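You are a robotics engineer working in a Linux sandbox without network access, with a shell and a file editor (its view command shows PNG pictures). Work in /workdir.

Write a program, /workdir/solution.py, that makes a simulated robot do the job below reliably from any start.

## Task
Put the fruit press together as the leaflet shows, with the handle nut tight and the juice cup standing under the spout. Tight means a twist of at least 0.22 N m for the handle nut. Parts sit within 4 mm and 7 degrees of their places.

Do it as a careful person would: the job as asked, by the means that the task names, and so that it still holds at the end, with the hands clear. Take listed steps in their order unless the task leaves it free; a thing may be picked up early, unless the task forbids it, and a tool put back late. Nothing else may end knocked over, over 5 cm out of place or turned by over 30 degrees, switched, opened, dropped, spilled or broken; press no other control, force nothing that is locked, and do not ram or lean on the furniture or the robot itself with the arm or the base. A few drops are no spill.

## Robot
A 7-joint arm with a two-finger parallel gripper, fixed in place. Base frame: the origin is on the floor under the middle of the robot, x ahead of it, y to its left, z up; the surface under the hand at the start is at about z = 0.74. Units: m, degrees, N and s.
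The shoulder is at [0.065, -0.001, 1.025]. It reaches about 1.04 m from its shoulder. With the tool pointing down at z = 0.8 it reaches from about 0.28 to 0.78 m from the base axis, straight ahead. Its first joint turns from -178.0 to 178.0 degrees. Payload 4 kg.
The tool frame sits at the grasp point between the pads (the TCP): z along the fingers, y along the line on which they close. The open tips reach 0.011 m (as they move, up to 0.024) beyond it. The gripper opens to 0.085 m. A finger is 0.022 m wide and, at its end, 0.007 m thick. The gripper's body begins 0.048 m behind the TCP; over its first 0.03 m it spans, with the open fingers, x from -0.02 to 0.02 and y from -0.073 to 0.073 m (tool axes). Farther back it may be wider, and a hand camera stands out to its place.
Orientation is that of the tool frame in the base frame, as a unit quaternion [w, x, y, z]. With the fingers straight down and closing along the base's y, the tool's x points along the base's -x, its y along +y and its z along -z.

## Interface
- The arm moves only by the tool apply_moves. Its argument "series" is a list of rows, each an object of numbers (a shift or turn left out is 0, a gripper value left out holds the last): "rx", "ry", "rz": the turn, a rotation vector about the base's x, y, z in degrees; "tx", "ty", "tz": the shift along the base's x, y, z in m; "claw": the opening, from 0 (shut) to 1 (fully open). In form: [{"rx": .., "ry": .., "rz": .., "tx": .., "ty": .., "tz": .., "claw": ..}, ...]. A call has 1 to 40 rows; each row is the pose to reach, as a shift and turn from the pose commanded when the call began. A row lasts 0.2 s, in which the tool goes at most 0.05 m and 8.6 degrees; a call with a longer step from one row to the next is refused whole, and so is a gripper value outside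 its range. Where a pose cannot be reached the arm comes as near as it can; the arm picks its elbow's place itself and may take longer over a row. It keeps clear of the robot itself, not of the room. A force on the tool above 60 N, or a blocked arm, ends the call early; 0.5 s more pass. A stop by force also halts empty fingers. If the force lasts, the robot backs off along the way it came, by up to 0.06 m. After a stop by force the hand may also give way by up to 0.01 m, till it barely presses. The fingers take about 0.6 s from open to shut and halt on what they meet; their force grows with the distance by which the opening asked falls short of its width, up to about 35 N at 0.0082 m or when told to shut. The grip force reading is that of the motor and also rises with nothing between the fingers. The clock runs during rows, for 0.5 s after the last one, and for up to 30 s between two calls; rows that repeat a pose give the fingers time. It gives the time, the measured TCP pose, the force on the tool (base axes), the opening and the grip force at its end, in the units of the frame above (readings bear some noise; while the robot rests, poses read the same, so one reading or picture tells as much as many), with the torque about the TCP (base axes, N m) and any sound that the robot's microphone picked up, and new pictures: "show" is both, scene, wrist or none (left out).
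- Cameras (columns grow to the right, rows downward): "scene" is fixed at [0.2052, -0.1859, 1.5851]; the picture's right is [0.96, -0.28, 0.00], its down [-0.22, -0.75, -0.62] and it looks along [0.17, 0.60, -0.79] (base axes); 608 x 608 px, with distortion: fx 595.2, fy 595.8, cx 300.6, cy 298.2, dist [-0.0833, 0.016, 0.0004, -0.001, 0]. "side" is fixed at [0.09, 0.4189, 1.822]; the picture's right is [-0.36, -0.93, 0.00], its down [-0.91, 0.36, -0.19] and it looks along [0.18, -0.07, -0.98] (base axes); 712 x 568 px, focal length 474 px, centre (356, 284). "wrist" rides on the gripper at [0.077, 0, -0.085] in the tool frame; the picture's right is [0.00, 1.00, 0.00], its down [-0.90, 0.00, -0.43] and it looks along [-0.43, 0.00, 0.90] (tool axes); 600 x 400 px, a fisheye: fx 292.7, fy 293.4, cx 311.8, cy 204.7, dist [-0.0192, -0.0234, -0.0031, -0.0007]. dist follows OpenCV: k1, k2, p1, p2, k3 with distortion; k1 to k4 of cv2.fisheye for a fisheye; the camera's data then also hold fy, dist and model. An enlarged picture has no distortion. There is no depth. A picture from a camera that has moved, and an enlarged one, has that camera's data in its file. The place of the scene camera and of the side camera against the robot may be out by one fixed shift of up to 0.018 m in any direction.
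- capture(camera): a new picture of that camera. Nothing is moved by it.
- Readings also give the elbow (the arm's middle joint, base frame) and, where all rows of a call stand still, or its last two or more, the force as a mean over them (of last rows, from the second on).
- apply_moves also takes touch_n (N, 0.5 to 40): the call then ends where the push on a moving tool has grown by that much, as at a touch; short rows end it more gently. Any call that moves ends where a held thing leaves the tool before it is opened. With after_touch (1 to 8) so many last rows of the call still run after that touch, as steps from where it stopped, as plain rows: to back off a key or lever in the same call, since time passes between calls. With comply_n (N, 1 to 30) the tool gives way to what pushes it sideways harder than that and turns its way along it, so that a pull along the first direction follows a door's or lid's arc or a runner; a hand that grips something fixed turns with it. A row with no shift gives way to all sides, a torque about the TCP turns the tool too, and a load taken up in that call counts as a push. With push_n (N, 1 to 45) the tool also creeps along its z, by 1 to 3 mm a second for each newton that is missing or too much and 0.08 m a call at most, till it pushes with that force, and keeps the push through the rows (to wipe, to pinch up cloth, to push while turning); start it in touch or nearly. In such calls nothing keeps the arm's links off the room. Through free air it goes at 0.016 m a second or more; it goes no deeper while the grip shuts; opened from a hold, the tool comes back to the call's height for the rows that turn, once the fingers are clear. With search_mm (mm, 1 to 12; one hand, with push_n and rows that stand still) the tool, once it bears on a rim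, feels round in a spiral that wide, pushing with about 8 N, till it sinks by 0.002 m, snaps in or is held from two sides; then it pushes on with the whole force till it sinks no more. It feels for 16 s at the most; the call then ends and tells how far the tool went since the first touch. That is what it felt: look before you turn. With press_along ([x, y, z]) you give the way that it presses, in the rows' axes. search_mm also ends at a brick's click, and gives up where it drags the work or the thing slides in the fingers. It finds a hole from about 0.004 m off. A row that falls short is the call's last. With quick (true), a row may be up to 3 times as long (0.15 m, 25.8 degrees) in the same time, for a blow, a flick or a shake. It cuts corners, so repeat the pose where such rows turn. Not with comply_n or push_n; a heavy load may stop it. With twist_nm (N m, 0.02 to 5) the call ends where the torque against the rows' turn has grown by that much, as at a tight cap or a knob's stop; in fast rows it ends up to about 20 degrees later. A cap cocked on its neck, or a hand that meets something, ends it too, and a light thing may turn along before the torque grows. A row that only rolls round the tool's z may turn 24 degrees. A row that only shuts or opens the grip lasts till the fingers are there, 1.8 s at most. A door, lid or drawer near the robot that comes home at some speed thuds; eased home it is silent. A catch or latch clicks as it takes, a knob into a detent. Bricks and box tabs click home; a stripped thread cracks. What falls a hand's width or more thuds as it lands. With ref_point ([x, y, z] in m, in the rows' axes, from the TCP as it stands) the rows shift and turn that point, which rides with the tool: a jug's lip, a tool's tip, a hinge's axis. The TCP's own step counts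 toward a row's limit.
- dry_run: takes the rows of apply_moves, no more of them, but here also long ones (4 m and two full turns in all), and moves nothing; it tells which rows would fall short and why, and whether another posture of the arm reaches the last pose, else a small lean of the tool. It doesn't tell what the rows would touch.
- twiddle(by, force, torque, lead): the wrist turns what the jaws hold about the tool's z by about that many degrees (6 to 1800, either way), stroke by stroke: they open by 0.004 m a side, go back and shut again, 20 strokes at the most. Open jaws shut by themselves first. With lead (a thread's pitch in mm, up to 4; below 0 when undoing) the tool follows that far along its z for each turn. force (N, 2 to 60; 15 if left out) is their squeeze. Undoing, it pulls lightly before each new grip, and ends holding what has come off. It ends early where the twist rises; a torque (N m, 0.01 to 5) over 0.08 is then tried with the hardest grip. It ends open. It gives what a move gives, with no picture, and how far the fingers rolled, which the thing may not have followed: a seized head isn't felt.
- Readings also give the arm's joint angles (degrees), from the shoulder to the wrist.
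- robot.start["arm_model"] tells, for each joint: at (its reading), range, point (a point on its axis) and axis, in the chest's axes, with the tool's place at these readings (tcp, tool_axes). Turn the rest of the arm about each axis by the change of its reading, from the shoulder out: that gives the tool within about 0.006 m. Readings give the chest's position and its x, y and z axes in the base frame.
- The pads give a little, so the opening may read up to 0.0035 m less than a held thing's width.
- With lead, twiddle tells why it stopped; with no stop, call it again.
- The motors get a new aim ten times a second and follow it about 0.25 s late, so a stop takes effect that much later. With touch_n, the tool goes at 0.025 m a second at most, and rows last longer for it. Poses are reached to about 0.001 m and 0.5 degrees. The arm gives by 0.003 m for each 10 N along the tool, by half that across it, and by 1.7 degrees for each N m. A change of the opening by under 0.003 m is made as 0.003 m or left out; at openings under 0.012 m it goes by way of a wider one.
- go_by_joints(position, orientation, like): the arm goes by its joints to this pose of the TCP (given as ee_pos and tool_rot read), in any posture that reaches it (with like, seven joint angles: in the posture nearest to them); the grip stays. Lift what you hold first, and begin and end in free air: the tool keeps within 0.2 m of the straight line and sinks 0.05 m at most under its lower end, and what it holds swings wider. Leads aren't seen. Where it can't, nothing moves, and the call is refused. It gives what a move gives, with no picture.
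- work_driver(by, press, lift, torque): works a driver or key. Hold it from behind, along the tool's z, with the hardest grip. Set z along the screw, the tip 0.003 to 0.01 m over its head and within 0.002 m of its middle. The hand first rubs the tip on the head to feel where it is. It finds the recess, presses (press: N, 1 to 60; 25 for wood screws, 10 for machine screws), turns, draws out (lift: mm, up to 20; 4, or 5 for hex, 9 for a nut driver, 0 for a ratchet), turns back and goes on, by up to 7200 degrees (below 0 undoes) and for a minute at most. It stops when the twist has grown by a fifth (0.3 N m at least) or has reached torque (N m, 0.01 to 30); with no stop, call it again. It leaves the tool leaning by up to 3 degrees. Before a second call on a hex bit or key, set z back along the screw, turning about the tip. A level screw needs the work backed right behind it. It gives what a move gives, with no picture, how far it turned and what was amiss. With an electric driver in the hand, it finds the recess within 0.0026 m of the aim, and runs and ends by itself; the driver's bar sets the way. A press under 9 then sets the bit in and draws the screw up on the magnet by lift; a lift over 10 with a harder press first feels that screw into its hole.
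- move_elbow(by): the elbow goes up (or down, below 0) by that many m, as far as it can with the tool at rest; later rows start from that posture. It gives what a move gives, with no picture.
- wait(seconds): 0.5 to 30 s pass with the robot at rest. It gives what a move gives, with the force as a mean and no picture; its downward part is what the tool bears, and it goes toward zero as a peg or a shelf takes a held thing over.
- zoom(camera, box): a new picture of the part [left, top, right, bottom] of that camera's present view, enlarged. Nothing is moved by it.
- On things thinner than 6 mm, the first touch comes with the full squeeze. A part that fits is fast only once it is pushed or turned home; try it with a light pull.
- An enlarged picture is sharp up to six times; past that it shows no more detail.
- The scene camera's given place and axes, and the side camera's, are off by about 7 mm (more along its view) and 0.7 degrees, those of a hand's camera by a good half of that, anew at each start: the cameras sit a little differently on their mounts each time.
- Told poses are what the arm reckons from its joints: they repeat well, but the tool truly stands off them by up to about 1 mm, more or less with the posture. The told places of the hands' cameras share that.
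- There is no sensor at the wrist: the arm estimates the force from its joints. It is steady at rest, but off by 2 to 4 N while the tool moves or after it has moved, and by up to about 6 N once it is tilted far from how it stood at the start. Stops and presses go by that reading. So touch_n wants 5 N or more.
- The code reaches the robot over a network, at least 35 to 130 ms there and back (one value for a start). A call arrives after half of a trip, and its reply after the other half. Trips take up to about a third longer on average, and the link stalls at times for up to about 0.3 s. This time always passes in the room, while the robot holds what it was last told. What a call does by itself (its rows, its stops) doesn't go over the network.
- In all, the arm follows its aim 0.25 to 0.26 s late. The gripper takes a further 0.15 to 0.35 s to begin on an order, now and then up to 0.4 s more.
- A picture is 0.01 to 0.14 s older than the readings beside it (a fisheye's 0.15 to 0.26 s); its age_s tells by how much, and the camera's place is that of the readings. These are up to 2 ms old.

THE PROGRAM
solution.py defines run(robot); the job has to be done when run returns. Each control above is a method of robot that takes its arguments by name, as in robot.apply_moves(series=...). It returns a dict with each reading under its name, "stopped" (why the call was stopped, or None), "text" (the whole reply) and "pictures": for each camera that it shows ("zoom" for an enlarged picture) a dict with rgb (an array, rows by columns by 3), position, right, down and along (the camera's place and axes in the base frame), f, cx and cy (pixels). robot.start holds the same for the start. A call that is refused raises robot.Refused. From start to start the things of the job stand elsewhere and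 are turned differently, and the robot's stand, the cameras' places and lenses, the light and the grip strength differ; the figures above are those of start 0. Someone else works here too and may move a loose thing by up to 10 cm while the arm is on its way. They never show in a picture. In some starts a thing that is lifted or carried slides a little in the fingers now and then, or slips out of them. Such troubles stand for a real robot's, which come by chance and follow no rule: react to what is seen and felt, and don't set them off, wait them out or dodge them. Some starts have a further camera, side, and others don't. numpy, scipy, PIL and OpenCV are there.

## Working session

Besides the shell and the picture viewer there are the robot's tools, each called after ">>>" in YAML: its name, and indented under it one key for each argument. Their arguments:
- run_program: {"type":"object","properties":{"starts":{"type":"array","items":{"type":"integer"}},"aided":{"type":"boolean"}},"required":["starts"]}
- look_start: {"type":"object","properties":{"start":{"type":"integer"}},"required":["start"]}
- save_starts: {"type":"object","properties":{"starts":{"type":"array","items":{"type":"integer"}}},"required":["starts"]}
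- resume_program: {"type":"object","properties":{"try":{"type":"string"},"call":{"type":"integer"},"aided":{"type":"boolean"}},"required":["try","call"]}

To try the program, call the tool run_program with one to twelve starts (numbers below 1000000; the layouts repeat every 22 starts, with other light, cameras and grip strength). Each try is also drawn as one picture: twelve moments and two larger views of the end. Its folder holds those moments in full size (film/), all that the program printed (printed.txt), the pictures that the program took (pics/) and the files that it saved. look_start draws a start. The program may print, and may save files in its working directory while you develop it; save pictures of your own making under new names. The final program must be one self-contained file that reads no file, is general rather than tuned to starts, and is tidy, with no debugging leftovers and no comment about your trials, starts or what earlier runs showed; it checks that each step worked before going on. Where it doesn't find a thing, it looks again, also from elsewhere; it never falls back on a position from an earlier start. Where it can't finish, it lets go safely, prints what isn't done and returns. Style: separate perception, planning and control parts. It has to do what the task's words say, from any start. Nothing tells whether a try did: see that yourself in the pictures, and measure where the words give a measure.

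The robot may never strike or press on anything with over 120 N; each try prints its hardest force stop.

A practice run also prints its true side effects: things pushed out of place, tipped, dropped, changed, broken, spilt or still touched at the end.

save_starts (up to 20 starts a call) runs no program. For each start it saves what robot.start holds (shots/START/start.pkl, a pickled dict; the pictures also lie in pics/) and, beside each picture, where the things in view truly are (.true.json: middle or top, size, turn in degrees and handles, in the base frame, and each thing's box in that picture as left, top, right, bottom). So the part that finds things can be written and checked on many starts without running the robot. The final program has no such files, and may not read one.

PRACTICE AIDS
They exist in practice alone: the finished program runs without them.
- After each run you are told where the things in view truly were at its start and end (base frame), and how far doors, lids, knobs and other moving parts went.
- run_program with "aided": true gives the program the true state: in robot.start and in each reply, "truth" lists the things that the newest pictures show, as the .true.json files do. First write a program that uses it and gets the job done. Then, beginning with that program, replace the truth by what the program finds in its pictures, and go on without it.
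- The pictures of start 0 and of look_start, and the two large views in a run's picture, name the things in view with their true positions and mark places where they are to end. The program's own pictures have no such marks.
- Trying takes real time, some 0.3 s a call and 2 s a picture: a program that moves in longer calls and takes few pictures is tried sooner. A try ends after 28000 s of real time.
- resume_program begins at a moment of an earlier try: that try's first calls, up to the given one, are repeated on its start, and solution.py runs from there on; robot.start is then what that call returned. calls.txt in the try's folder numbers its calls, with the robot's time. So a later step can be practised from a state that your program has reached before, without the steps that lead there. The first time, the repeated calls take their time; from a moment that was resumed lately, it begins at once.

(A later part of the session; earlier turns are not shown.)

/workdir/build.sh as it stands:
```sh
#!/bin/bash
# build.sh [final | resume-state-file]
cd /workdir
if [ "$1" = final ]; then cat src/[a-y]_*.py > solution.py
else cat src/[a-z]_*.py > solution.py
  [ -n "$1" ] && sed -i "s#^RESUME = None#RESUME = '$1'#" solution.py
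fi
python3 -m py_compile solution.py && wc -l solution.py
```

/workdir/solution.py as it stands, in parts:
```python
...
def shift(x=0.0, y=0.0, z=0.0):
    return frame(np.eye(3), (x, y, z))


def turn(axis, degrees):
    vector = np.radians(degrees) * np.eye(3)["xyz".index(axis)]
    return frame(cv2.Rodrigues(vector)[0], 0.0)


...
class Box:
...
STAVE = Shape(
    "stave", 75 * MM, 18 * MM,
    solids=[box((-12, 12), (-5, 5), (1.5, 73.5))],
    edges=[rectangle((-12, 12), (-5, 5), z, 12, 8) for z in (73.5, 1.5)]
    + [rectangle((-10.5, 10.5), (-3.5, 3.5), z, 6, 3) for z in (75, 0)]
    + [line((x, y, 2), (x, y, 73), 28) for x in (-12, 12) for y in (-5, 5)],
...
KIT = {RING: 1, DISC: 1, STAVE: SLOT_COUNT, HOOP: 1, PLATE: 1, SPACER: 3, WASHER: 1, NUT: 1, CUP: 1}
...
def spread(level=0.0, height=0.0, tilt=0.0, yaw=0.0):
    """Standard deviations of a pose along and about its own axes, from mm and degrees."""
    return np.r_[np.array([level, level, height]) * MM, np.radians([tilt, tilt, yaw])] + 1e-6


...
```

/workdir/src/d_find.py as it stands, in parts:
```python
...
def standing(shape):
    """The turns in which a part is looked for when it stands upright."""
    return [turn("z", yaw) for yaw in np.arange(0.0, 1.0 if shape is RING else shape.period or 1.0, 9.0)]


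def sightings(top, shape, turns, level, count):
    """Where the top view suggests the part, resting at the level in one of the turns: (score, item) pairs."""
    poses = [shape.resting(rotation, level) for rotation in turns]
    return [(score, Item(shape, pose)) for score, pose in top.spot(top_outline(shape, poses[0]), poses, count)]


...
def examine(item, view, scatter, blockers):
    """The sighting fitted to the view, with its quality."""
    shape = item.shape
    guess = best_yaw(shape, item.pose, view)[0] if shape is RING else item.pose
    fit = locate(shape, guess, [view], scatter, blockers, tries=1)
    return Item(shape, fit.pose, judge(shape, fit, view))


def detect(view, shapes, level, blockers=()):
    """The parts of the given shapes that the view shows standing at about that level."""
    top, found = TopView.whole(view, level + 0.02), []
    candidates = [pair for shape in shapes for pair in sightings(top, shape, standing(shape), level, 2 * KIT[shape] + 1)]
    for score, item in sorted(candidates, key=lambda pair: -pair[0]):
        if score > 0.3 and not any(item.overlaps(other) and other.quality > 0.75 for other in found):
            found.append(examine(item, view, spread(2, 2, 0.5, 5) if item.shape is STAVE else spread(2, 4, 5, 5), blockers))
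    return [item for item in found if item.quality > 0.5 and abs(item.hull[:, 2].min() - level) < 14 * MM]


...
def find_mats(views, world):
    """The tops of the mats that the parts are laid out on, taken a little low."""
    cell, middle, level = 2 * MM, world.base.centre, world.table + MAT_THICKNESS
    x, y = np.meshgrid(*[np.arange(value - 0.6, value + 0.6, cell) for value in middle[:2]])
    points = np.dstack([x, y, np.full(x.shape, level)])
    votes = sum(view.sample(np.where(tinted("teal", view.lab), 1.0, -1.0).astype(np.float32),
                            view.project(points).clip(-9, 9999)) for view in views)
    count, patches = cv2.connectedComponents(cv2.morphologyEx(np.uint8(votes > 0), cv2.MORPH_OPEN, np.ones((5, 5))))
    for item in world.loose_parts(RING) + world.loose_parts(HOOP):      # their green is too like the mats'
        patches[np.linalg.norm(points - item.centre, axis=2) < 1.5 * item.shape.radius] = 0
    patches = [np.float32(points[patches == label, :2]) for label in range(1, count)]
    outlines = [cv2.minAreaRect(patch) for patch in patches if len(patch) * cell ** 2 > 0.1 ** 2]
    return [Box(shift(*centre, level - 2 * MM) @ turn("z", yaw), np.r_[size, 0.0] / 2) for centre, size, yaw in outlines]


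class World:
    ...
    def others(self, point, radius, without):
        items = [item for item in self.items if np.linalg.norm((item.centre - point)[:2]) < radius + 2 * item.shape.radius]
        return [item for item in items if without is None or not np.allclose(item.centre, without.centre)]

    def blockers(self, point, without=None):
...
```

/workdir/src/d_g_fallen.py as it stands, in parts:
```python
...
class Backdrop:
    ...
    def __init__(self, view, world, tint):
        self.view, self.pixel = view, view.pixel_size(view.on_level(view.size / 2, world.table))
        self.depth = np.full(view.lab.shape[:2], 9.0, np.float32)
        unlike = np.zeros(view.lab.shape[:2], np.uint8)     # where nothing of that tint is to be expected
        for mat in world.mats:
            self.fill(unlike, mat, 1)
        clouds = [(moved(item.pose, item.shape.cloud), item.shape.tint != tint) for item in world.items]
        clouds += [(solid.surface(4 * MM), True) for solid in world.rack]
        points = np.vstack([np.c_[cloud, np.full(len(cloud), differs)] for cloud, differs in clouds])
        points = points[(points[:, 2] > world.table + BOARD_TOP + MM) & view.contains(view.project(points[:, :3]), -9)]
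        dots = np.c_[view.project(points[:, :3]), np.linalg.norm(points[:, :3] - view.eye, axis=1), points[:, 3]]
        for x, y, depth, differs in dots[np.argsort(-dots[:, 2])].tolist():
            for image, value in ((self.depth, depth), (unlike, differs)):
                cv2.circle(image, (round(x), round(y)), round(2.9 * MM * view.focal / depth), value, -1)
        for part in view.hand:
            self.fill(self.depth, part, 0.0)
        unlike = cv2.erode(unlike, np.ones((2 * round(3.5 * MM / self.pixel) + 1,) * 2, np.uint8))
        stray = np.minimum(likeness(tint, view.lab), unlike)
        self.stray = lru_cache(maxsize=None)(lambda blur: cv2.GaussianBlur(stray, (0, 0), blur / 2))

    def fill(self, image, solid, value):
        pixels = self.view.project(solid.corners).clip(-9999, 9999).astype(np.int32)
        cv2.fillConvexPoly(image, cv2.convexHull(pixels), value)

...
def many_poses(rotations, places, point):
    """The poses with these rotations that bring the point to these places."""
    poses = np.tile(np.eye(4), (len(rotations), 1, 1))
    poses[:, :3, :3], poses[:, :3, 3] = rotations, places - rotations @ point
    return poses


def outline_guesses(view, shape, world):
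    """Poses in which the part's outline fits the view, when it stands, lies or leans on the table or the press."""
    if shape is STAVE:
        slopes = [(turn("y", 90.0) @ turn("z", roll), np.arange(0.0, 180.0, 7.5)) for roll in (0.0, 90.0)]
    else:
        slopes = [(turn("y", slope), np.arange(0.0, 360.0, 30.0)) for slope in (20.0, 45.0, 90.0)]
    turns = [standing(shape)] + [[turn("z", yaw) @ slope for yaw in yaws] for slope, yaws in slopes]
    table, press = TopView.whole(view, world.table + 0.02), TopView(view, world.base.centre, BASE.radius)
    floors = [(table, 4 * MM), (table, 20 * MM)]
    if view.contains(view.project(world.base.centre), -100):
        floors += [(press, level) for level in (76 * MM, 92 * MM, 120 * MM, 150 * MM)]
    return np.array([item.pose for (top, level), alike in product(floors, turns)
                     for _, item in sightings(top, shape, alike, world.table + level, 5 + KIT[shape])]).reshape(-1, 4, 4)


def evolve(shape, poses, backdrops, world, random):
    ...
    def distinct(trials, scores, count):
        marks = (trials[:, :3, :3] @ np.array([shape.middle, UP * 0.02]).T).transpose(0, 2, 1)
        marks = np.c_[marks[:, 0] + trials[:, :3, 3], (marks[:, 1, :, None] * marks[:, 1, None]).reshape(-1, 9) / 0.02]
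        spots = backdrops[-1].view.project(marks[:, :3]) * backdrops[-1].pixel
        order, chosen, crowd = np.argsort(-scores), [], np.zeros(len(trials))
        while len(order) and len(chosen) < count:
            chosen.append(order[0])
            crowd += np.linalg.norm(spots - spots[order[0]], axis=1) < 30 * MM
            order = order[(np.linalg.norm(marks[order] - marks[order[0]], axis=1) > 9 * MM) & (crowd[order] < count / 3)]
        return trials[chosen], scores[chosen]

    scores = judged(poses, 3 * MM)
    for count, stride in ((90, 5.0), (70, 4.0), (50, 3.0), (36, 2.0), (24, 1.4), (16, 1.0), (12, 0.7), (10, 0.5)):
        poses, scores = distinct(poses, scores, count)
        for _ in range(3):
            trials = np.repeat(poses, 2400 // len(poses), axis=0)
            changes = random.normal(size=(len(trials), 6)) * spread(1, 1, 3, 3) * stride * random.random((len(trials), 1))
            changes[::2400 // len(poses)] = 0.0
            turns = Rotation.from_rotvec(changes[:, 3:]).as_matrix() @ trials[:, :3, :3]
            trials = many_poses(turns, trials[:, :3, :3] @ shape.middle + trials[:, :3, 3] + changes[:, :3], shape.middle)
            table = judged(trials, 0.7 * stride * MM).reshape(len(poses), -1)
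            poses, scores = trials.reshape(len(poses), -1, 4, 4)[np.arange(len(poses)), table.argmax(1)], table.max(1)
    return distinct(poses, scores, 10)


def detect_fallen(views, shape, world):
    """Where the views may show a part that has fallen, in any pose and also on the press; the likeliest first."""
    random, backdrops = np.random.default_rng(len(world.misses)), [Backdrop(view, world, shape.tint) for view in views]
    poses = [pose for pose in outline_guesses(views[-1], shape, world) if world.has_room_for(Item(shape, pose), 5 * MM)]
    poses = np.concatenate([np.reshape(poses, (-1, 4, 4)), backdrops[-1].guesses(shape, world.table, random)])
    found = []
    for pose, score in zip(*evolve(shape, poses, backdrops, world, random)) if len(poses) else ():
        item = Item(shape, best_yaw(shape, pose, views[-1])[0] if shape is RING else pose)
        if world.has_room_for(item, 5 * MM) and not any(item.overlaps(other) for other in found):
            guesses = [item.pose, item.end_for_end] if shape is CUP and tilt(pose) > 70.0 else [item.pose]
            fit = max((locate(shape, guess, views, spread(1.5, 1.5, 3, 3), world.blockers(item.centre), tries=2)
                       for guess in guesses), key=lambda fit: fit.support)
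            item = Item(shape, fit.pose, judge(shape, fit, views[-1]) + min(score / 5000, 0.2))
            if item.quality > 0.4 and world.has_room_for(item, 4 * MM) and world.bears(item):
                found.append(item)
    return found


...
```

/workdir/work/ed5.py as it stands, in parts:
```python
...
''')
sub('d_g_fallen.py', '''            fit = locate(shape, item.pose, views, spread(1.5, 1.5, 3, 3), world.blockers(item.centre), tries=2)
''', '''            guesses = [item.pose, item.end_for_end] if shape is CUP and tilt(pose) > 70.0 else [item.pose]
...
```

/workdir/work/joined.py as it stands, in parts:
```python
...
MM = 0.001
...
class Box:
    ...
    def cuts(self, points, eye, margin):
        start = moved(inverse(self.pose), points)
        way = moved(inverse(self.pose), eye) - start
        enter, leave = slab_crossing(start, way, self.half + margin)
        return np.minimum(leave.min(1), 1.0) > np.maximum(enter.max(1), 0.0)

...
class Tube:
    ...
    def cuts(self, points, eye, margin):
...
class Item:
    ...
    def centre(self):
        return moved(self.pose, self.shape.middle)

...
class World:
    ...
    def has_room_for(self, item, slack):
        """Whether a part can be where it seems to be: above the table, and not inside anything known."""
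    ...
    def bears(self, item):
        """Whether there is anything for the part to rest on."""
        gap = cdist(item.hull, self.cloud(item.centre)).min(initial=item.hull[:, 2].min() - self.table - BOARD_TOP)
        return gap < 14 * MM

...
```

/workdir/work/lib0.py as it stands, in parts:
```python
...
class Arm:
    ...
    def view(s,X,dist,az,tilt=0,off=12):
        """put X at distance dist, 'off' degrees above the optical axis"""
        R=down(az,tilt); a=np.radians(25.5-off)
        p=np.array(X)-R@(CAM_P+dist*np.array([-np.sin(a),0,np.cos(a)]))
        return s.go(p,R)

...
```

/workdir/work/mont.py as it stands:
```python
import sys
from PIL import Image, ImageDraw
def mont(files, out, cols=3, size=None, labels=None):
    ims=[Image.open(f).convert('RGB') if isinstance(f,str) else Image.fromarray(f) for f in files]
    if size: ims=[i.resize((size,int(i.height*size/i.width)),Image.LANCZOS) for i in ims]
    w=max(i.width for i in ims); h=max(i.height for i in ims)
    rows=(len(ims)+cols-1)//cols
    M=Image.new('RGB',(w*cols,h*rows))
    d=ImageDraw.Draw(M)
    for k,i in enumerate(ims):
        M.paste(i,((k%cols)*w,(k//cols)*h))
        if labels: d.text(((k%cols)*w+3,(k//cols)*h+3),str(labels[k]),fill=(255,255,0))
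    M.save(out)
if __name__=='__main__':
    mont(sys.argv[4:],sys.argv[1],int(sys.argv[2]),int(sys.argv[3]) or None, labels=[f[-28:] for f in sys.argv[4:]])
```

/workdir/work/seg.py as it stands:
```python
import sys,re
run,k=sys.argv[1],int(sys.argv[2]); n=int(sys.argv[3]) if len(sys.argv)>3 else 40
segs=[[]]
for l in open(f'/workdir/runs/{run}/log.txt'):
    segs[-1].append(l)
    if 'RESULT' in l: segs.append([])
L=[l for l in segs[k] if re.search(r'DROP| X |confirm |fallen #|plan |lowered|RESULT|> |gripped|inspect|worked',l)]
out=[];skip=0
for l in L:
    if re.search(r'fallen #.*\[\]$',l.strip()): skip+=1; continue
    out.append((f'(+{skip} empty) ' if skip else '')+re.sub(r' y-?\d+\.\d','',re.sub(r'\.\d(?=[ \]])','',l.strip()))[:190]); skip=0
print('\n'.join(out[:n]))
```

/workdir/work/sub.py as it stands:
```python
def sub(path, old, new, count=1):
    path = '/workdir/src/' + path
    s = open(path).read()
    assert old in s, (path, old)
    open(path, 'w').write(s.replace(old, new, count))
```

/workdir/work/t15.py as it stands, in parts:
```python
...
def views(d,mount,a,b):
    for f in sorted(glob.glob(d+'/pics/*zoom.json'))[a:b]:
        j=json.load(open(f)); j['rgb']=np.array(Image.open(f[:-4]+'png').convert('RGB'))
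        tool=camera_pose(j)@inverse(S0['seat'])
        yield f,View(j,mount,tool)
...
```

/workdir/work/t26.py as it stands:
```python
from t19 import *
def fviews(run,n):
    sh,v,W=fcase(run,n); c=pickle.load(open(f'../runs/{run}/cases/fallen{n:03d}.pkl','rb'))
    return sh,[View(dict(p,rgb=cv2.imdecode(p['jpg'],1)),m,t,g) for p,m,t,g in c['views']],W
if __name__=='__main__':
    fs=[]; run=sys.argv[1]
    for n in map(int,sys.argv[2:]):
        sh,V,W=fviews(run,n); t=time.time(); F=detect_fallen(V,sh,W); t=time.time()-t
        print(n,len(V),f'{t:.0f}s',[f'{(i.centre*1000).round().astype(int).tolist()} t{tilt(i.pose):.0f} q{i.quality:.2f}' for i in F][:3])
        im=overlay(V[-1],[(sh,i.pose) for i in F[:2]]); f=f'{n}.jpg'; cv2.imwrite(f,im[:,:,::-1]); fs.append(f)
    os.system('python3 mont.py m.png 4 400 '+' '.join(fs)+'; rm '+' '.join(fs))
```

```bash
cd /workdir/work; for r in 69 73 80; do echo == $r; grep -n RESULT ../runs/027_start$r/log.txt | tail -3; done; python3 seg.py 027_start69 19 60 | grep -v genexpr | head -30; echo; python3 seg.py 027_start73 19 60 | grep -v genexpr | head -40; echo;  python3 seg.py 027_start80 18 80 | grep -v genexpr | head -40
```

```text
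== 69
3450:[4106|c1279] RESULT washer FAIL there is no washer that the hand can get at picks 3 time 572
4599:[6155|c2062] RESULT handle nut FAIL the handle nut couldn't be put in its place picks 20 time 2050
5385:[6722|c2188] RESULT juice cup FAIL there is no juice cup that the hand can get at picks 2 time 567
== 73
5181:[6704|c1825] RESULT washer FAIL there is no washer that the hand can get at picks 13 time 598
5232:[6781|c1858] RESULT handle nut OK picks 2 time 77
5420:[6972|c1906] RESULT juice cup FAIL there is no juice cup that the hand can get at picks 3 time 191
== 80
2790:[5144|c1714] RESULT washer FAIL there is no washer that the hand can get at picks 2 time 298
3716:[5990|c1903] RESULT handle nut FAIL there is no handle nut that the hand can get at picks 2 time 845
3770:[6123|c1953] RESULT juice cup OK picks 3 time 133
[6161|c2066]   plan L20+ w52 dep23 d0 c0 tw 0 q [16, 61, -7, 51, 3, 49, 9]
[6167|c2068]   gripped gap 51 force 30 F[1.7, -3.1, -2]
[6171|c2072] DROP juice cup at [0.598, 0.339, 1.011] gap 0.0
[6177|c2072]   X move the juice cup slipped out of the hand
[6177|c2072]   > search
[6179|c2074]   v818 fallen #352 x1 juice cup 6s ['[716 522 765] y-137 t86 q0.46']
[6188|c2076]   v819 fallen #353 x2 juice cup 5s ['[730 589 771] y-33 t80 q0.42']
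[6188|c2076]   confirm False [716 522 765] y-137 t86 -> None
[6205|c2080]   v821 fallen #355 x1 juice cup 5s ['[729 593 782] y-119 t80 q0.48']
[6213|c2082]   v822 fallen #356 x2 juice cup 7s ['[775 657 793] y29 t110 q0.65', '[736 712 794] y169 t114 q0.65']

[6793|c1863]   X approach the juice cup isn't where it was seen
[6793|c1863]   > search
[6795|c1865]   v749 fallen #481 x1 juice cup 5s ['[892 328 758] y96 t48 q0.55']
[6802|c1867]   v750 fallen #482 x2 juice cup 7s ['[866 334 740] y13 t0 q0.94']
[6802|c1867]   confirm True [892 328 758] y96 t48 -> [866 334 740] y13 t0 q0.94
[6814|c1871]   plan L35+ w52 dep23 d0 c2 tw 0 q [31, 66, 17, 49, -12, 32, -8]
[6820|c1873]   gripped gap 51 force 35 F[-1.1, 1.3, -3]
[6823|c1877] DROP juice cup at [0.683, 0.433, 1.012] gap 0.0
[6828|c1877]   X move the juice cup slipped out of the hand
[6828|c1877]   > search
[6830|c1879]   v753 fallen #483 x1 juice cup 5s ['[988 435 784] y-140 t68 q0.60', '[702 680 782] y66 t109 q0.49']
[6838|c1881]   v754 fallen #484 x2 juice cup 8s ['[721 779 781] y97 t111 q0.72', '[652 718 779] y3 t68 q0.59', '[686 680 768] y-32 t68 q0.59', '[590 660 786] y45 t82 q0.70']
[6838|c1881]   confirm True [702 680 782] y66 t109 -> [686 680 768] y-32 t68 q0.59
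[6838|c1881]   > search

[5153|c1718]   plan L27+ w30 dep21 d0 c1 tw 80 q [22, 68, -25, 47, 16, 43, 19]
[5159|c1720]   gripped gap 30 force 27 F[-1.1, -0.1, 3]
[5162|c1724] DROP handle nut at [0.504, 0.516, 1.014] gap 0.0
[5167|c1724]   X move the handle nut slipped out of the hand
[5167|c1724]   > search
[5169|c1726]   v669 fallen #212 x1 handle nut 12s ['[562 485 746] y173 t11 q0.53']
[5178|c1728]   v670 fallen #213 x2 handle nut 15s ['[561 486 750] y-6 t9 q0.51']
[5178|c1728]   confirm False [562 485 746] y173 t11 -> None
[5188|c1730]   v671 fallen #214 x1 handle nut 15s ['[562 485 747] y174 t11 q0.55', '[408 515 800] y-95 t85 q0.41', '[405 522 870] y25 t88 q0.41']
[5198|c1732]   v672 fallen #215 x2 handle nut 9s ['[560 484 749] y-6 t9 q0.47']
[5198|c1732]   confirm False [562 485 747] y174 t11 -> None
(+1 empty) [5209|c1734]   confirm False [408 515 800] y-95 t85 -> None
[5220|c1736]   v674 fallen #217 x1 handle nut 13s ['[566 486 741] y-6 t13 q0.58', '[399 509 813] y-115 t86 q0.46']
[5230|c1738]   v675 fallen #218 x2 handle nut 13s ['[561 486 750] y-6 t9 q0.51']
[5230|c1738]   confirm False [566 486 741] y-6 t13 -> None
```

```bash
cd /workdir/work; python3 mont.py m.png 3 480 ../runs/027_start69/fits/v818.jpg ../runs/027_start69/fits/v819.jpg ../runs/027_start73/fits/v753.jpg ../runs/027_start73/fits/v754.jpg ../runs/027_start80/fits/v669.jpg ../runs/027_start80/fits/v670.jpg
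```

```text
(no output)
```

View /workdir/work/m.png

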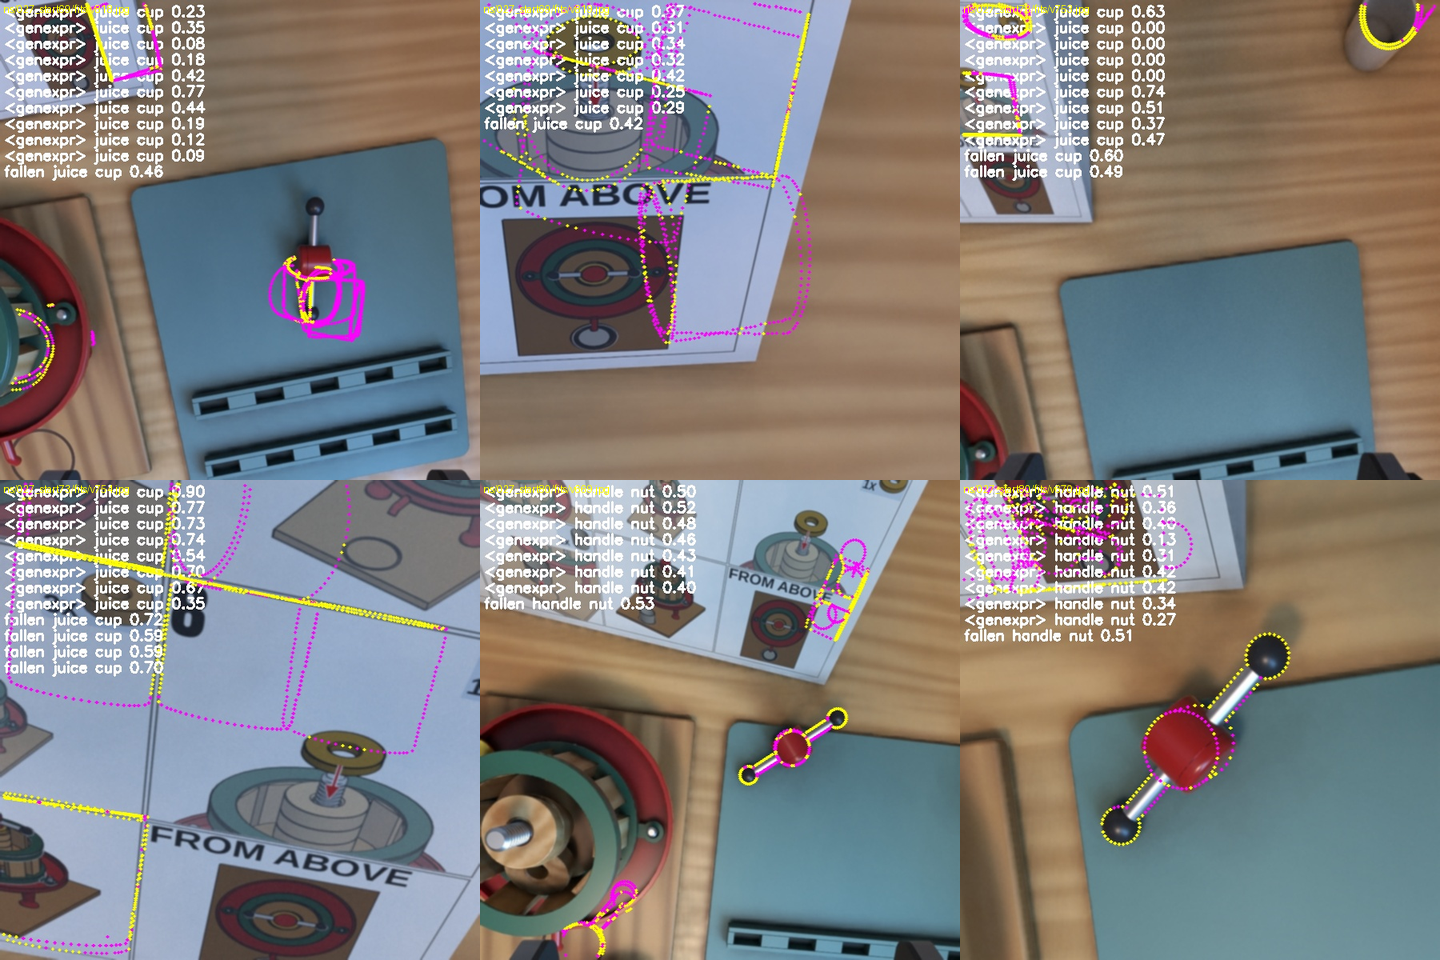

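```bash
cd /workdir/work; cat > e2.py <<'E'
from sub import sub
sub('d_g_fallen.py','''        for part in view.hand:
            self.fill(self.depth, part, 0.0)
''','''        for solid in [*view.hand, *world.leaflet]:
            self.fill(self.depth, solid, 0.0)
''')
sub('d_g_fallen.py','''            if item.quality > 0.4 and world.has_room_for(item, 4 * MM) and world.bears(item):
''','''            printed = any(solid.cuts(item.centre[None], views[-1].eye, 0.0) for solid in world.leaflet)
            if item.quality > 0.4 and world.has_room_for(item, 4 * MM) and world.bears(item) and not printed:
''')
E
python3 e2.py; cd ..; awk 'length>120 {print FILENAME": "FNR": "length}' src/[a-h]*.py; cat src/c_vision.py
```

```text
src/d_find.py: 119: 121
src/d_find.py: 122: 124
src/d_find.py: 188: 121
src/d_find.py: 243: 123
src/d_g_fallen.py: 119: 121
src/d_g_fallen.py: 137: 121
src/d_g_fallen.py: 145: 122
src/d_g_fallen.py: 148: 122

# ======================================================================================
# Perception: pictures, and fitting the models' edges to them
# ======================================================================================

def camera_pose(picture):
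    axes = np.array([picture["right"], picture["down"], picture["along"]], float).T
    return frame(Rotation.from_matrix(axes).as_matrix(), picture["position"])


class View:
    """An undistorted picture with the pose of its camera and of the hand in front of it."""

    def __init__(self, picture, mount=np.eye(4), tool=None, gap=OPEN_GAP):
        self.told, self.mount, self.tool, self.gap = camera_pose(picture), mount, tool, gap
        self.focal, self.centre = picture["f"], np.array([picture["cx"], picture["cy"]], float)
        lab = cv2.cvtColor(np.asarray(picture["rgb"], np.float32) / 255, cv2.COLOR_RGB2Lab)
        self.lab = cv2.GaussianBlur(lab, (0, 0), 0.9)
        self.size = np.array(lab.shape[1::-1])
        self._fields = {}

    @property
    def pose(self):
        return self.told @ self.mount

    @property
    def eye(self):
        return self.pose[:3, 3]

    @cached_property
    def hand(self):
        """The hand's boxes that can hide something from its own camera."""
        return [] if self.tool is None else [b.at(self.tool) for b in hand_boxes(round(self.gap / MM))[:-6]]

    def project(self, points, pose=None):
        local = moved(inverse(self.pose if pose is None else pose), points)
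        return local[..., :2] / np.maximum(local[..., 2:], 1e-3) * self.focal + self.centre

    def contains(self, pixels, border=4):
        return ((pixels > border) & (pixels < self.size - 1 - border)).all(-1)

    def on_level(self, pixel, z):
        way = self.pose[:3, :3] @ np.r_[(pixel - self.centre) / self.focal, 1.0]
        return self.eye + way * (z - self.eye[2]) / way[2]

    def pixel_size(self, point):
        return moved(inverse(self.pose), point)[2] / self.focal

    def sample(self, image, pixels, method=cv2.INTER_LINEAR):
        pixels = np.asarray(pixels, np.float32)
        return cv2.remap(image, pixels[..., 0], pixels[..., 1], method)

    def edge_normals(self, edges):
        pixels = self.project(edges[..., :3])
        along = unit(self.project(edges[..., :3] + 1e-4 * edges[..., 3:]) - pixels)
        return pixels, along[..., ::-1] * [-1.0, 1.0]

    @cached_property
    def _gradients(self):
        return [cv2.Sobel(self.lab, cv2.CV_32F, *order, ksize=3) / 8 for order in ((1, 0), (0, 1))]

    @cached_property
    def faint(self):
        """The contrast of an edge that stands just clear of the picture's grain."""
        dx, dy = self._gradients
        return max(3 * float(np.percentile(np.sqrt((dx ** 2 + dy ** 2).sum(2))[::3, ::3], 40)), 1.0)

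    def edge_field(self, blur):
        """Thinned edges as cosine and sine of twice their direction, spread over blur pixels."""
        if not self._fields:
            dx, dy = self._gradients
            cos, sin = (dx * dx - dy * dy).sum(2), 2 * (dx * dy).sum(2)
            power = np.hypot(cos, sin) + 1e-9
            angle = np.arctan2(sin, cos) / 2
            grid = np.stack(np.meshgrid(*map(np.arange, self.size)), -1)
            across = np.stack([np.cos(angle), np.sin(angle)], -1)
            ridge = (power >= self.sample(power, grid + across)) & (power > self.sample(power, grid - across))
            self._fields[0] = np.stack([cos, sin], -1) * (ridge / (power + (1.5 * self.faint) ** 2))[..., None]
        if blur not in self._fields:
            self._fields[blur] = cv2.GaussianBlur(self._fields[0], (0, 0), blur) * np.float32(2.2 * blur)
        return self._fields[blur]

    def find_edges(self, pixels, normals, reach):
        """For each pixel the offset along its normal to the likeliest edge, and that edge's weight."""
        offsets = np.arange(-reach - 1.5, reach + 1.6, 0.5)
        rays = pixels[:, None] + offsets[:, None] * normals[:, None]
        aside = (normals[:, ::-1] * [-1.0, 1.0])[:, None]
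        colours = sum(self.sample(self.lab, rays + k * aside, cv2.INTER_CUBIC) for k in (-2, 0, 2)) / 3
        slope = np.linalg.norm(colours[:, 2:] - colours[:, :-2], axis=2)
        before, here, after = slope[:, :-2], slope[:, 1:-1], slope[:, 2:]
        weight = here ** 2 / (here ** 2 + self.faint ** 2) * ((here > before) & (here >= after))
        best = (weight * here ** 0.25 * np.exp(-(offsets[2:-2] / reach) ** 2)).argmax(1)
        pick = np.arange(len(pixels)), best
        bend = np.minimum(before[pick] - 2 * here[pick] + after[pick], -1e-6)
        between = np.clip(0.5 * (before[pick] - after[pick]) / bend, -0.5, 0.5)
        return offsets[2:-2][best] + 0.5 * between, weight[pick]


@dataclass
class Fit:
    pose: np.ndarray
    support: float          # share of the edges in sight that the pictures bear out
    weakest: float = 0.0    # that share among the edges that run in the worst direction
    seen: float = 0.0       # number of edge points in sight, for each picture


def spread(level=0.0, height=0.0, tilt=0.0, yaw=0.0):
    """Standard deviations of a pose along and about its own axes, from mm and degrees."""
    return np.r_[np.array([level, level, height]) * MM, np.radians([tilt, tilt, yaw])] + 1e-6


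def visible_edges(shape, pose, view, blockers):
    """The shape's edge points, in its own frame, that the view can show."""
    eye = moved(inverse(pose), view.eye)
    edges = shape.outline(eye)
    edges = edges[view.contains(view.project(moved(pose, edges[:, :3])))]
    points = moved(pose, edges[:, :3])
    hidden = np.zeros(len(edges), bool)
    for solid in shape.solids:
        hidden |= solid.cuts(edges[:, :3], eye, -0.4 * MM)
    for solid in view.hand + list(blockers):
        hidden |= solid.cuts(points, view.eye, 0.8 * MM)
    return edges[~hidden]


def agreement(view, edges, poses, blur):
    """How well the edges lie on the picture's, for each of many poses."""
    placed = np.einsum("hij,nkj->hnki", poses[:, :3, :3], edges.reshape(-1, 2, 3))
    placed[:, :, 0] += poses[:, None, :3, 3]
    pixels, normals = view.edge_normals(placed.reshape(len(poses), -1, 6))
    found = view.sample(view.edge_field(blur), pixels)
    x, y = normals[..., 0], normals[..., 1]
    return (found[..., 0] * (x * x - y * y) + found[..., 1] * 2 * x * y).sum(1)


def search(shape, guess, views, scatter, blockers, keep):
    """The few most promising poses round a guess, by a narrowing random search."""
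    random = np.random.default_rng(0)
    sights = [(view, visible_edges(shape, guess, view, blockers)) for view in views]
    sights = [(view, edges[::len(edges) // 160 + 1]) for view, edges in sights if len(edges)]
    if not sights:
        return [guess]
    stride = max(scatter[:3].max(), MM) / min(view.pixel_size(moved(guess, shape.pivot)) for view in views)
    elite = np.zeros((1, 6))
    for scale in (1.0, 0.4, 0.15, 0.06):
        changes = elite[np.arange(900) % len(elite)]
        changes[len(elite):] += random.normal(size=(900 - len(elite), 6)) * scatter * scale
        local = np.tile(np.eye(4), (len(changes), 1, 1))
        local[:, :3, :3] = Rotation.from_rotvec(changes[:, 3:]).as_matrix()
        local[:, :3, 3] = changes[:, :3] + shape.pivot - local[:, :3, :3] @ shape.pivot
        blur = 1.5 * 2 ** int(np.clip(round(np.log2(stride * scale / 4.5)), 0, 3))
        scores = sum(agreement(view, edges, guess @ local, blur) for view, edges in sights)
        order = list(np.argsort(-scores)[:200])
        chosen = []
        while order and len(chosen) < 24:
            chosen.append(order[0])
            apart = np.linalg.norm((changes[order] - changes[order[0]]) / scatter, axis=1)
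            order = [index for index, gap in zip(order, apart) if gap > max(scale, 0.25)]
        elite = changes[chosen]
    return [nudged(guess, change, shape.pivot) for change in elite[:keep]]


def match(shape, pose, view, blockers, reach):
    """The visible edge points with the picture's edges next to them: points, pixels, normals, weights."""
    edges = visible_edges(shape, pose, view, blockers)
    if not len(edges):
        return edges[:, :3], np.zeros((0, 2)), np.zeros((0, 2)), np.zeros(0)
    pixels, normals = view.edge_normals(moved_edges(pose, edges))
    offsets, weights = view.find_edges(pixels, normals, reach)
    return edges[:, :3], pixels + offsets[:, None] * normals, normals, weights


def misfit(view, matches, pose, camera=None):
    points, pixels, normals, _ = matches
    return ((view.project(moved(pose, points), camera) - pixels) * normals).sum(1)


def settle(residuals, weights, start, scatter, tolerance):
    """Robust least squares, with a prior that keeps the unknowns near zero."""
    values = start.copy()
    # Points on one edge err together, so all of them count as a few dozen measurements.
    trust = 40.0 / max(weights.sum(), 40.0) / 0.35 ** 2
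    errors = residuals(values)
    slopes = np.array([(residuals(values + step) - errors) / 1e-5 for step in 1e-5 * np.eye(len(values))]).T
    for _ in range(5):
        left = errors + slopes @ (values - start)
        weighted = slopes.T * (trust * weights / (1 + (left / tolerance) ** 2) ** 2)
        values -= np.linalg.solve(weighted @ slopes + np.diag(scatter ** -2.0), weighted @ left + values / scatter ** 2)
    return values


def assess(shape, pose, views, blockers=()):
    borne, normals = np.zeros(0), np.zeros((0, 2))
    for view in views:
        matches = match(shape, pose, view, blockers, 2.0)
        allowed = max(1.0, 0.3 * MM / view.pixel_size(moved(pose, shape.pivot)))
        borne = np.r_[borne, matches[3] * np.exp(-(misfit(view, matches, pose) / allowed) ** 2)]
        normals = np.r_[normals, matches[2]]
    shares = np.linalg.eigvals(np.linalg.solve(normals.T @ normals + np.eye(2), normals.T * borne @ normals))
    return Fit(pose, float(borne.sum() / max(len(borne), 25)), float(shares.real.min()), len(borne) / len(views))


def polish(shape, start, guess, views, scatter, blockers):
    """Pull the edges from the start pose onto those of the pictures; the guess is the prior."""
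    local = inverse(guess) @ start
    change = np.r_[moved(local, shape.pivot) - shape.pivot, Rotation.from_matrix(local[:3, :3]).as_rotvec()]
    for reach in (5.0, 3.0, 2.0):
        found = [match(shape, nudged(guess, change, shape.pivot), view, blockers, reach) for view in views]

        def residuals(values):
            pose = nudged(guess, values, shape.pivot)
            return np.concatenate([misfit(view, matches, pose) for view, matches in zip(views, found)])

        change = settle(residuals, np.concatenate([m[3] for m in found]), change, scatter, 0.6 * reach)
    return assess(shape, nudged(guess, change, shape.pivot), views, blockers)


def locate(shape, guess, views, scatter, blockers=(), tries=3):
    """The pose near the guess at which the shape's edges fit the pictures best."""
    if not shape.period:
        scatter = np.r_[scatter[:5], 1e-6]
    starts = search(shape, guess, views, scatter, blockers, tries)
    fits = [polish(shape, start, guess, views, scatter, blockers) for start in starts]
    fit = max(fits, key=lambda fit: fit.support * fit.seen ** 0.3)
    if len(views) == 1:
        return fit
    # The arm stands a little off its readings, so the last view has the last word.
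    return locate(shape, fit.pose, views[-1:], np.minimum(scatter, spread(0.7, 0.5, 0.3, 0.4)), blockers, tries=2)


def best_yaw(shape, pose, view, count=1):
    """The pose turned about its axis to where the shape agrees best with the picture."""
    edges = shape.outline(moved(inverse(pose), view.eye))
    poses = np.array([pose @ turn("z", yaw) for yaw in np.arange(0.0, shape.period, 1.5)])
    scores = agreement(view, edges, poses, 1.5)
    peaks = np.flatnonzero((scores >= np.roll(scores, 1)) & (scores >= np.roll(scores, -1)))
    return list(poses[peaks[np.argsort(-scores[peaks])[:count]]])


def calibrate(views, poses):
    """The wrist camera's true seat and the base's pose, from the base as each view alone shows it."""
    guess, values = poses[0], np.zeros(12)
    scatter = np.r_[spread(20, 20, 0.15, 5), spread(6, 6, 0.6, 0.6)]
    mounts = [view.mount for view in views]
    for reach in (2.0, 3.0, 2.0, 2.0):
        found = [match(BASE, pose, view, (), reach) for view, pose in zip(views, poses)]

        def residuals(trial):
            pose, mount = nudged(guess, trial[:6]), nudged(np.eye(4), trial[6:])
            return np.concatenate([misfit(view, m, pose, view.told @ mount) for view, m in zip(views, found)])

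        for tolerance in (30.0, 5.0, 1.5):
            values = settle(residuals, np.concatenate([m[3] for m in found]), values, scatter, tolerance)
        poses = [nudged(guess, values[:6])] * len(views)
        for view in views:
            view.mount = nudged(np.eye(4), values[6:])
    mount, support = views[0].mount, min(assess(BASE, poses[0], [view]).support for view in views)
    for view, before in zip(views, mounts):
        view.mount = before
    return mount, Fit(poses[0], support)


class TopView:
    """A picture redrawn as seen from straight above, for sliding a part's outline across it."""
    CELL, MARGIN = 1.25 * MM, 80

    def __init__(self, view, middle, radius):
        self.view, self.middle, self.count = view, middle, int(radius / self.CELL)
        line_of_cells = np.arange(-self.count - self.MARGIN, self.count + self.MARGIN + 1) * self.CELL
        self.grid = np.stack(np.meshgrid(line_of_cells, line_of_cells), -1) + self.middle[:2]
        self._layers = {}

    @classmethod
    def whole(cls, view, level):
        middle = view.on_level(view.size / 2, level)
        return cls(view, middle, 0.7 * min(view.size[0] * view.pixel_size(middle), 0.6))

    def layer(self, z):
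        if z not in self._layers:
            pixels = self.view.project(np.dstack([self.grid, np.full(self.grid.shape[:2], z)]))
            self._layers[z] = cv2.split(self.view.sample(self.view.edge_field(2.0), pixels))
        return self._layers[z]

    def scores(self, edges):
        """Mean agreement of the edges (x and y from the part's middle, z as it is) at every cell."""
        _, normals = self.view.edge_normals(edges + np.r_[self.middle[:2], 0, 0, 0, 0])
        side = 2 * self.count + 1
        total = np.zeros((side, side), np.float32)
        for point, (x, y) in zip(edges, normals):
            column, row = np.round(point[:2] / self.CELL).astype(int) + self.MARGIN
            for layer, factor in zip(self.layer(2 * round(point[2] / 2, 3)), (x * x - y * y, 2 * x * y)):
                total = cv2.scaleAdd(layer[row:row + side, column:column + side], factor, total)
        return total / len(edges)

    def spot(self, edges, poses, count):
        """The best places for the edges when they lie in one of the given poses, shifted sideways."""
        stack = np.array([self.scores(moved_edges(pose, edges)) for pose in poses])
        best = stack.max(0)
        rows, columns = np.nonzero((best >= cv2.dilate(best, np.ones((13, 13)))) & (best > 0.12))
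        order = np.argsort(-best[rows, columns])[:count]
        return [(best[r, c], shift(*self.grid[r + self.MARGIN, c + self.MARGIN]) @ poses[stack[:, r, c].argmax()])
                for r, c in zip(rows[order], columns[order])]
```

```bash
cd /workdir/work; cat > e3.py <<'E'
from sub import sub
sub('d_find.py','''    candidates = [pair for shape in shapes for pair in sightings(top, shape, standing(shape), level, 2 * KIT[shape] + 1)]
''','''    candidates = chain(*(sightings(top, shape, standing(shape), level, 2 * KIT[shape] + 1) for shape in shapes))
''')
sub('d_find.py','''            found.append(examine(item, view, spread(2, 2, 0.5, 5) if item.shape is STAVE else spread(2, 4, 5, 5), blockers))
''','''            scatter = spread(2, 2, 0.5, 5) if item.shape is STAVE else spread(2, 4, 5, 5)
            found.append(examine(item, view, scatter, blockers))
''')
sub('d_find.py','''    return [Box(shift(*centre, level - 2 * MM) @ turn("z", yaw), np.r_[size, 0.0] / 2) for centre, size, yaw in outlines]
''','''    return [Box(shift(x, y, level - 2 * MM) @ turn("z", yaw), np.r_[size, 0.0] / 2) for (x, y), size, yaw in outlines]
''')
sub('d_find.py','''        items = [item for item in self.items if np.linalg.norm((item.centre - point)[:2]) < radius + 2 * item.shape.radius]
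        return [item for item in items if without is None or not np.allclose(item.centre, without.centre)]
''','''        items = [item for item in self.items if without is None or not np.allclose(item.centre, without.centre)]
        return [item for item in items if np.linalg.norm((item.centre - point)[:2]) < radius + 2 * item.shape.radius]
''')
sub('d_g_fallen.py','''    return np.array([item.pose for (top, level), alike in product(floors, turns)
                     for _, item in sightings(top, shape, alike, world.table + level, 5 + KIT[shape])]).reshape(-1, 4, 4)
''','''    return [item.pose for (top, level), alike in product(floors, turns)
            for _, item in sightings(top, shape, alike, world.table + level, 5 + KIT[shape])]
''')
sub('d_g_fallen.py','''            order = order[(np.linalg.norm(marks[order] - marks[order[0]], axis=1) > 9 * MM) & (crowd[order] < count / 3)]
''','''            differing = np.linalg.norm(marks[order] - marks[order[0]], axis=1) > 9 * MM
            order = order[differing & (crowd[order] < count / 3)]
''')
sub('d_g_fallen.py','''            changes = random.normal(size=(len(trials), 6)) * spread(1, 1, 3, 3) * stride * random.random((len(trials), 1))
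''','''            changes = random.normal(size=(len(trials), 6)) * spread(1, 1, 3, 3)
            changes *= stride * random.random((len(trials), 1))
''')
sub('d_g_fallen.py','''            trials = many_poses(turns, trials[:, :3, :3] @ shape.middle + trials[:, :3, 3] + changes[:, :3], shape.middle)
''','''            middles = trials[:, :3, :3] @ shape.middle + trials[:, :3, 3]
            trials = many_poses(turns, middles + changes[:, :3], shape.middle)
''')
E
python3 e3.py; cd ..; awk 'length>120 {print FILENAME": "FNR": "length}' src/[a-h]*.py; ./build.sh final; python3 -m pyflakes solution.py 2>&1 | head; python3 - <<'E'
import re,ast
s=open('/workdir/solution.py').read(); t=ast.parse(s)
names=set()
for n in ast.walk(t):
    if isinstance(n,(ast.FunctionDef,ast.ClassDef)): names.add(n.name)
for n in t.body:
    if isinstance(n,ast.Assign):
        for x in ast.walk(n.targets[0]):
            if isinstance(x,ast.Name): names.add(x.id)
    if isinstance(n,(ast.Import,ast.ImportFrom)):
        for a in n.names: names.add(a.asname or a.name)
print([n for n in names if len(re.findall(r'\b'+n+r'\b',s))<2])
E
cd work; python3 t26.py 027_start80 1 2>&1 | tail -3; cd ..; ./build.sh
```

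```text
2246 solution.py
python3.13: No module named pyflakes
[]
1 1 7s ['[331, 543, 873] t65 q0.80']
2379 solution.py
```

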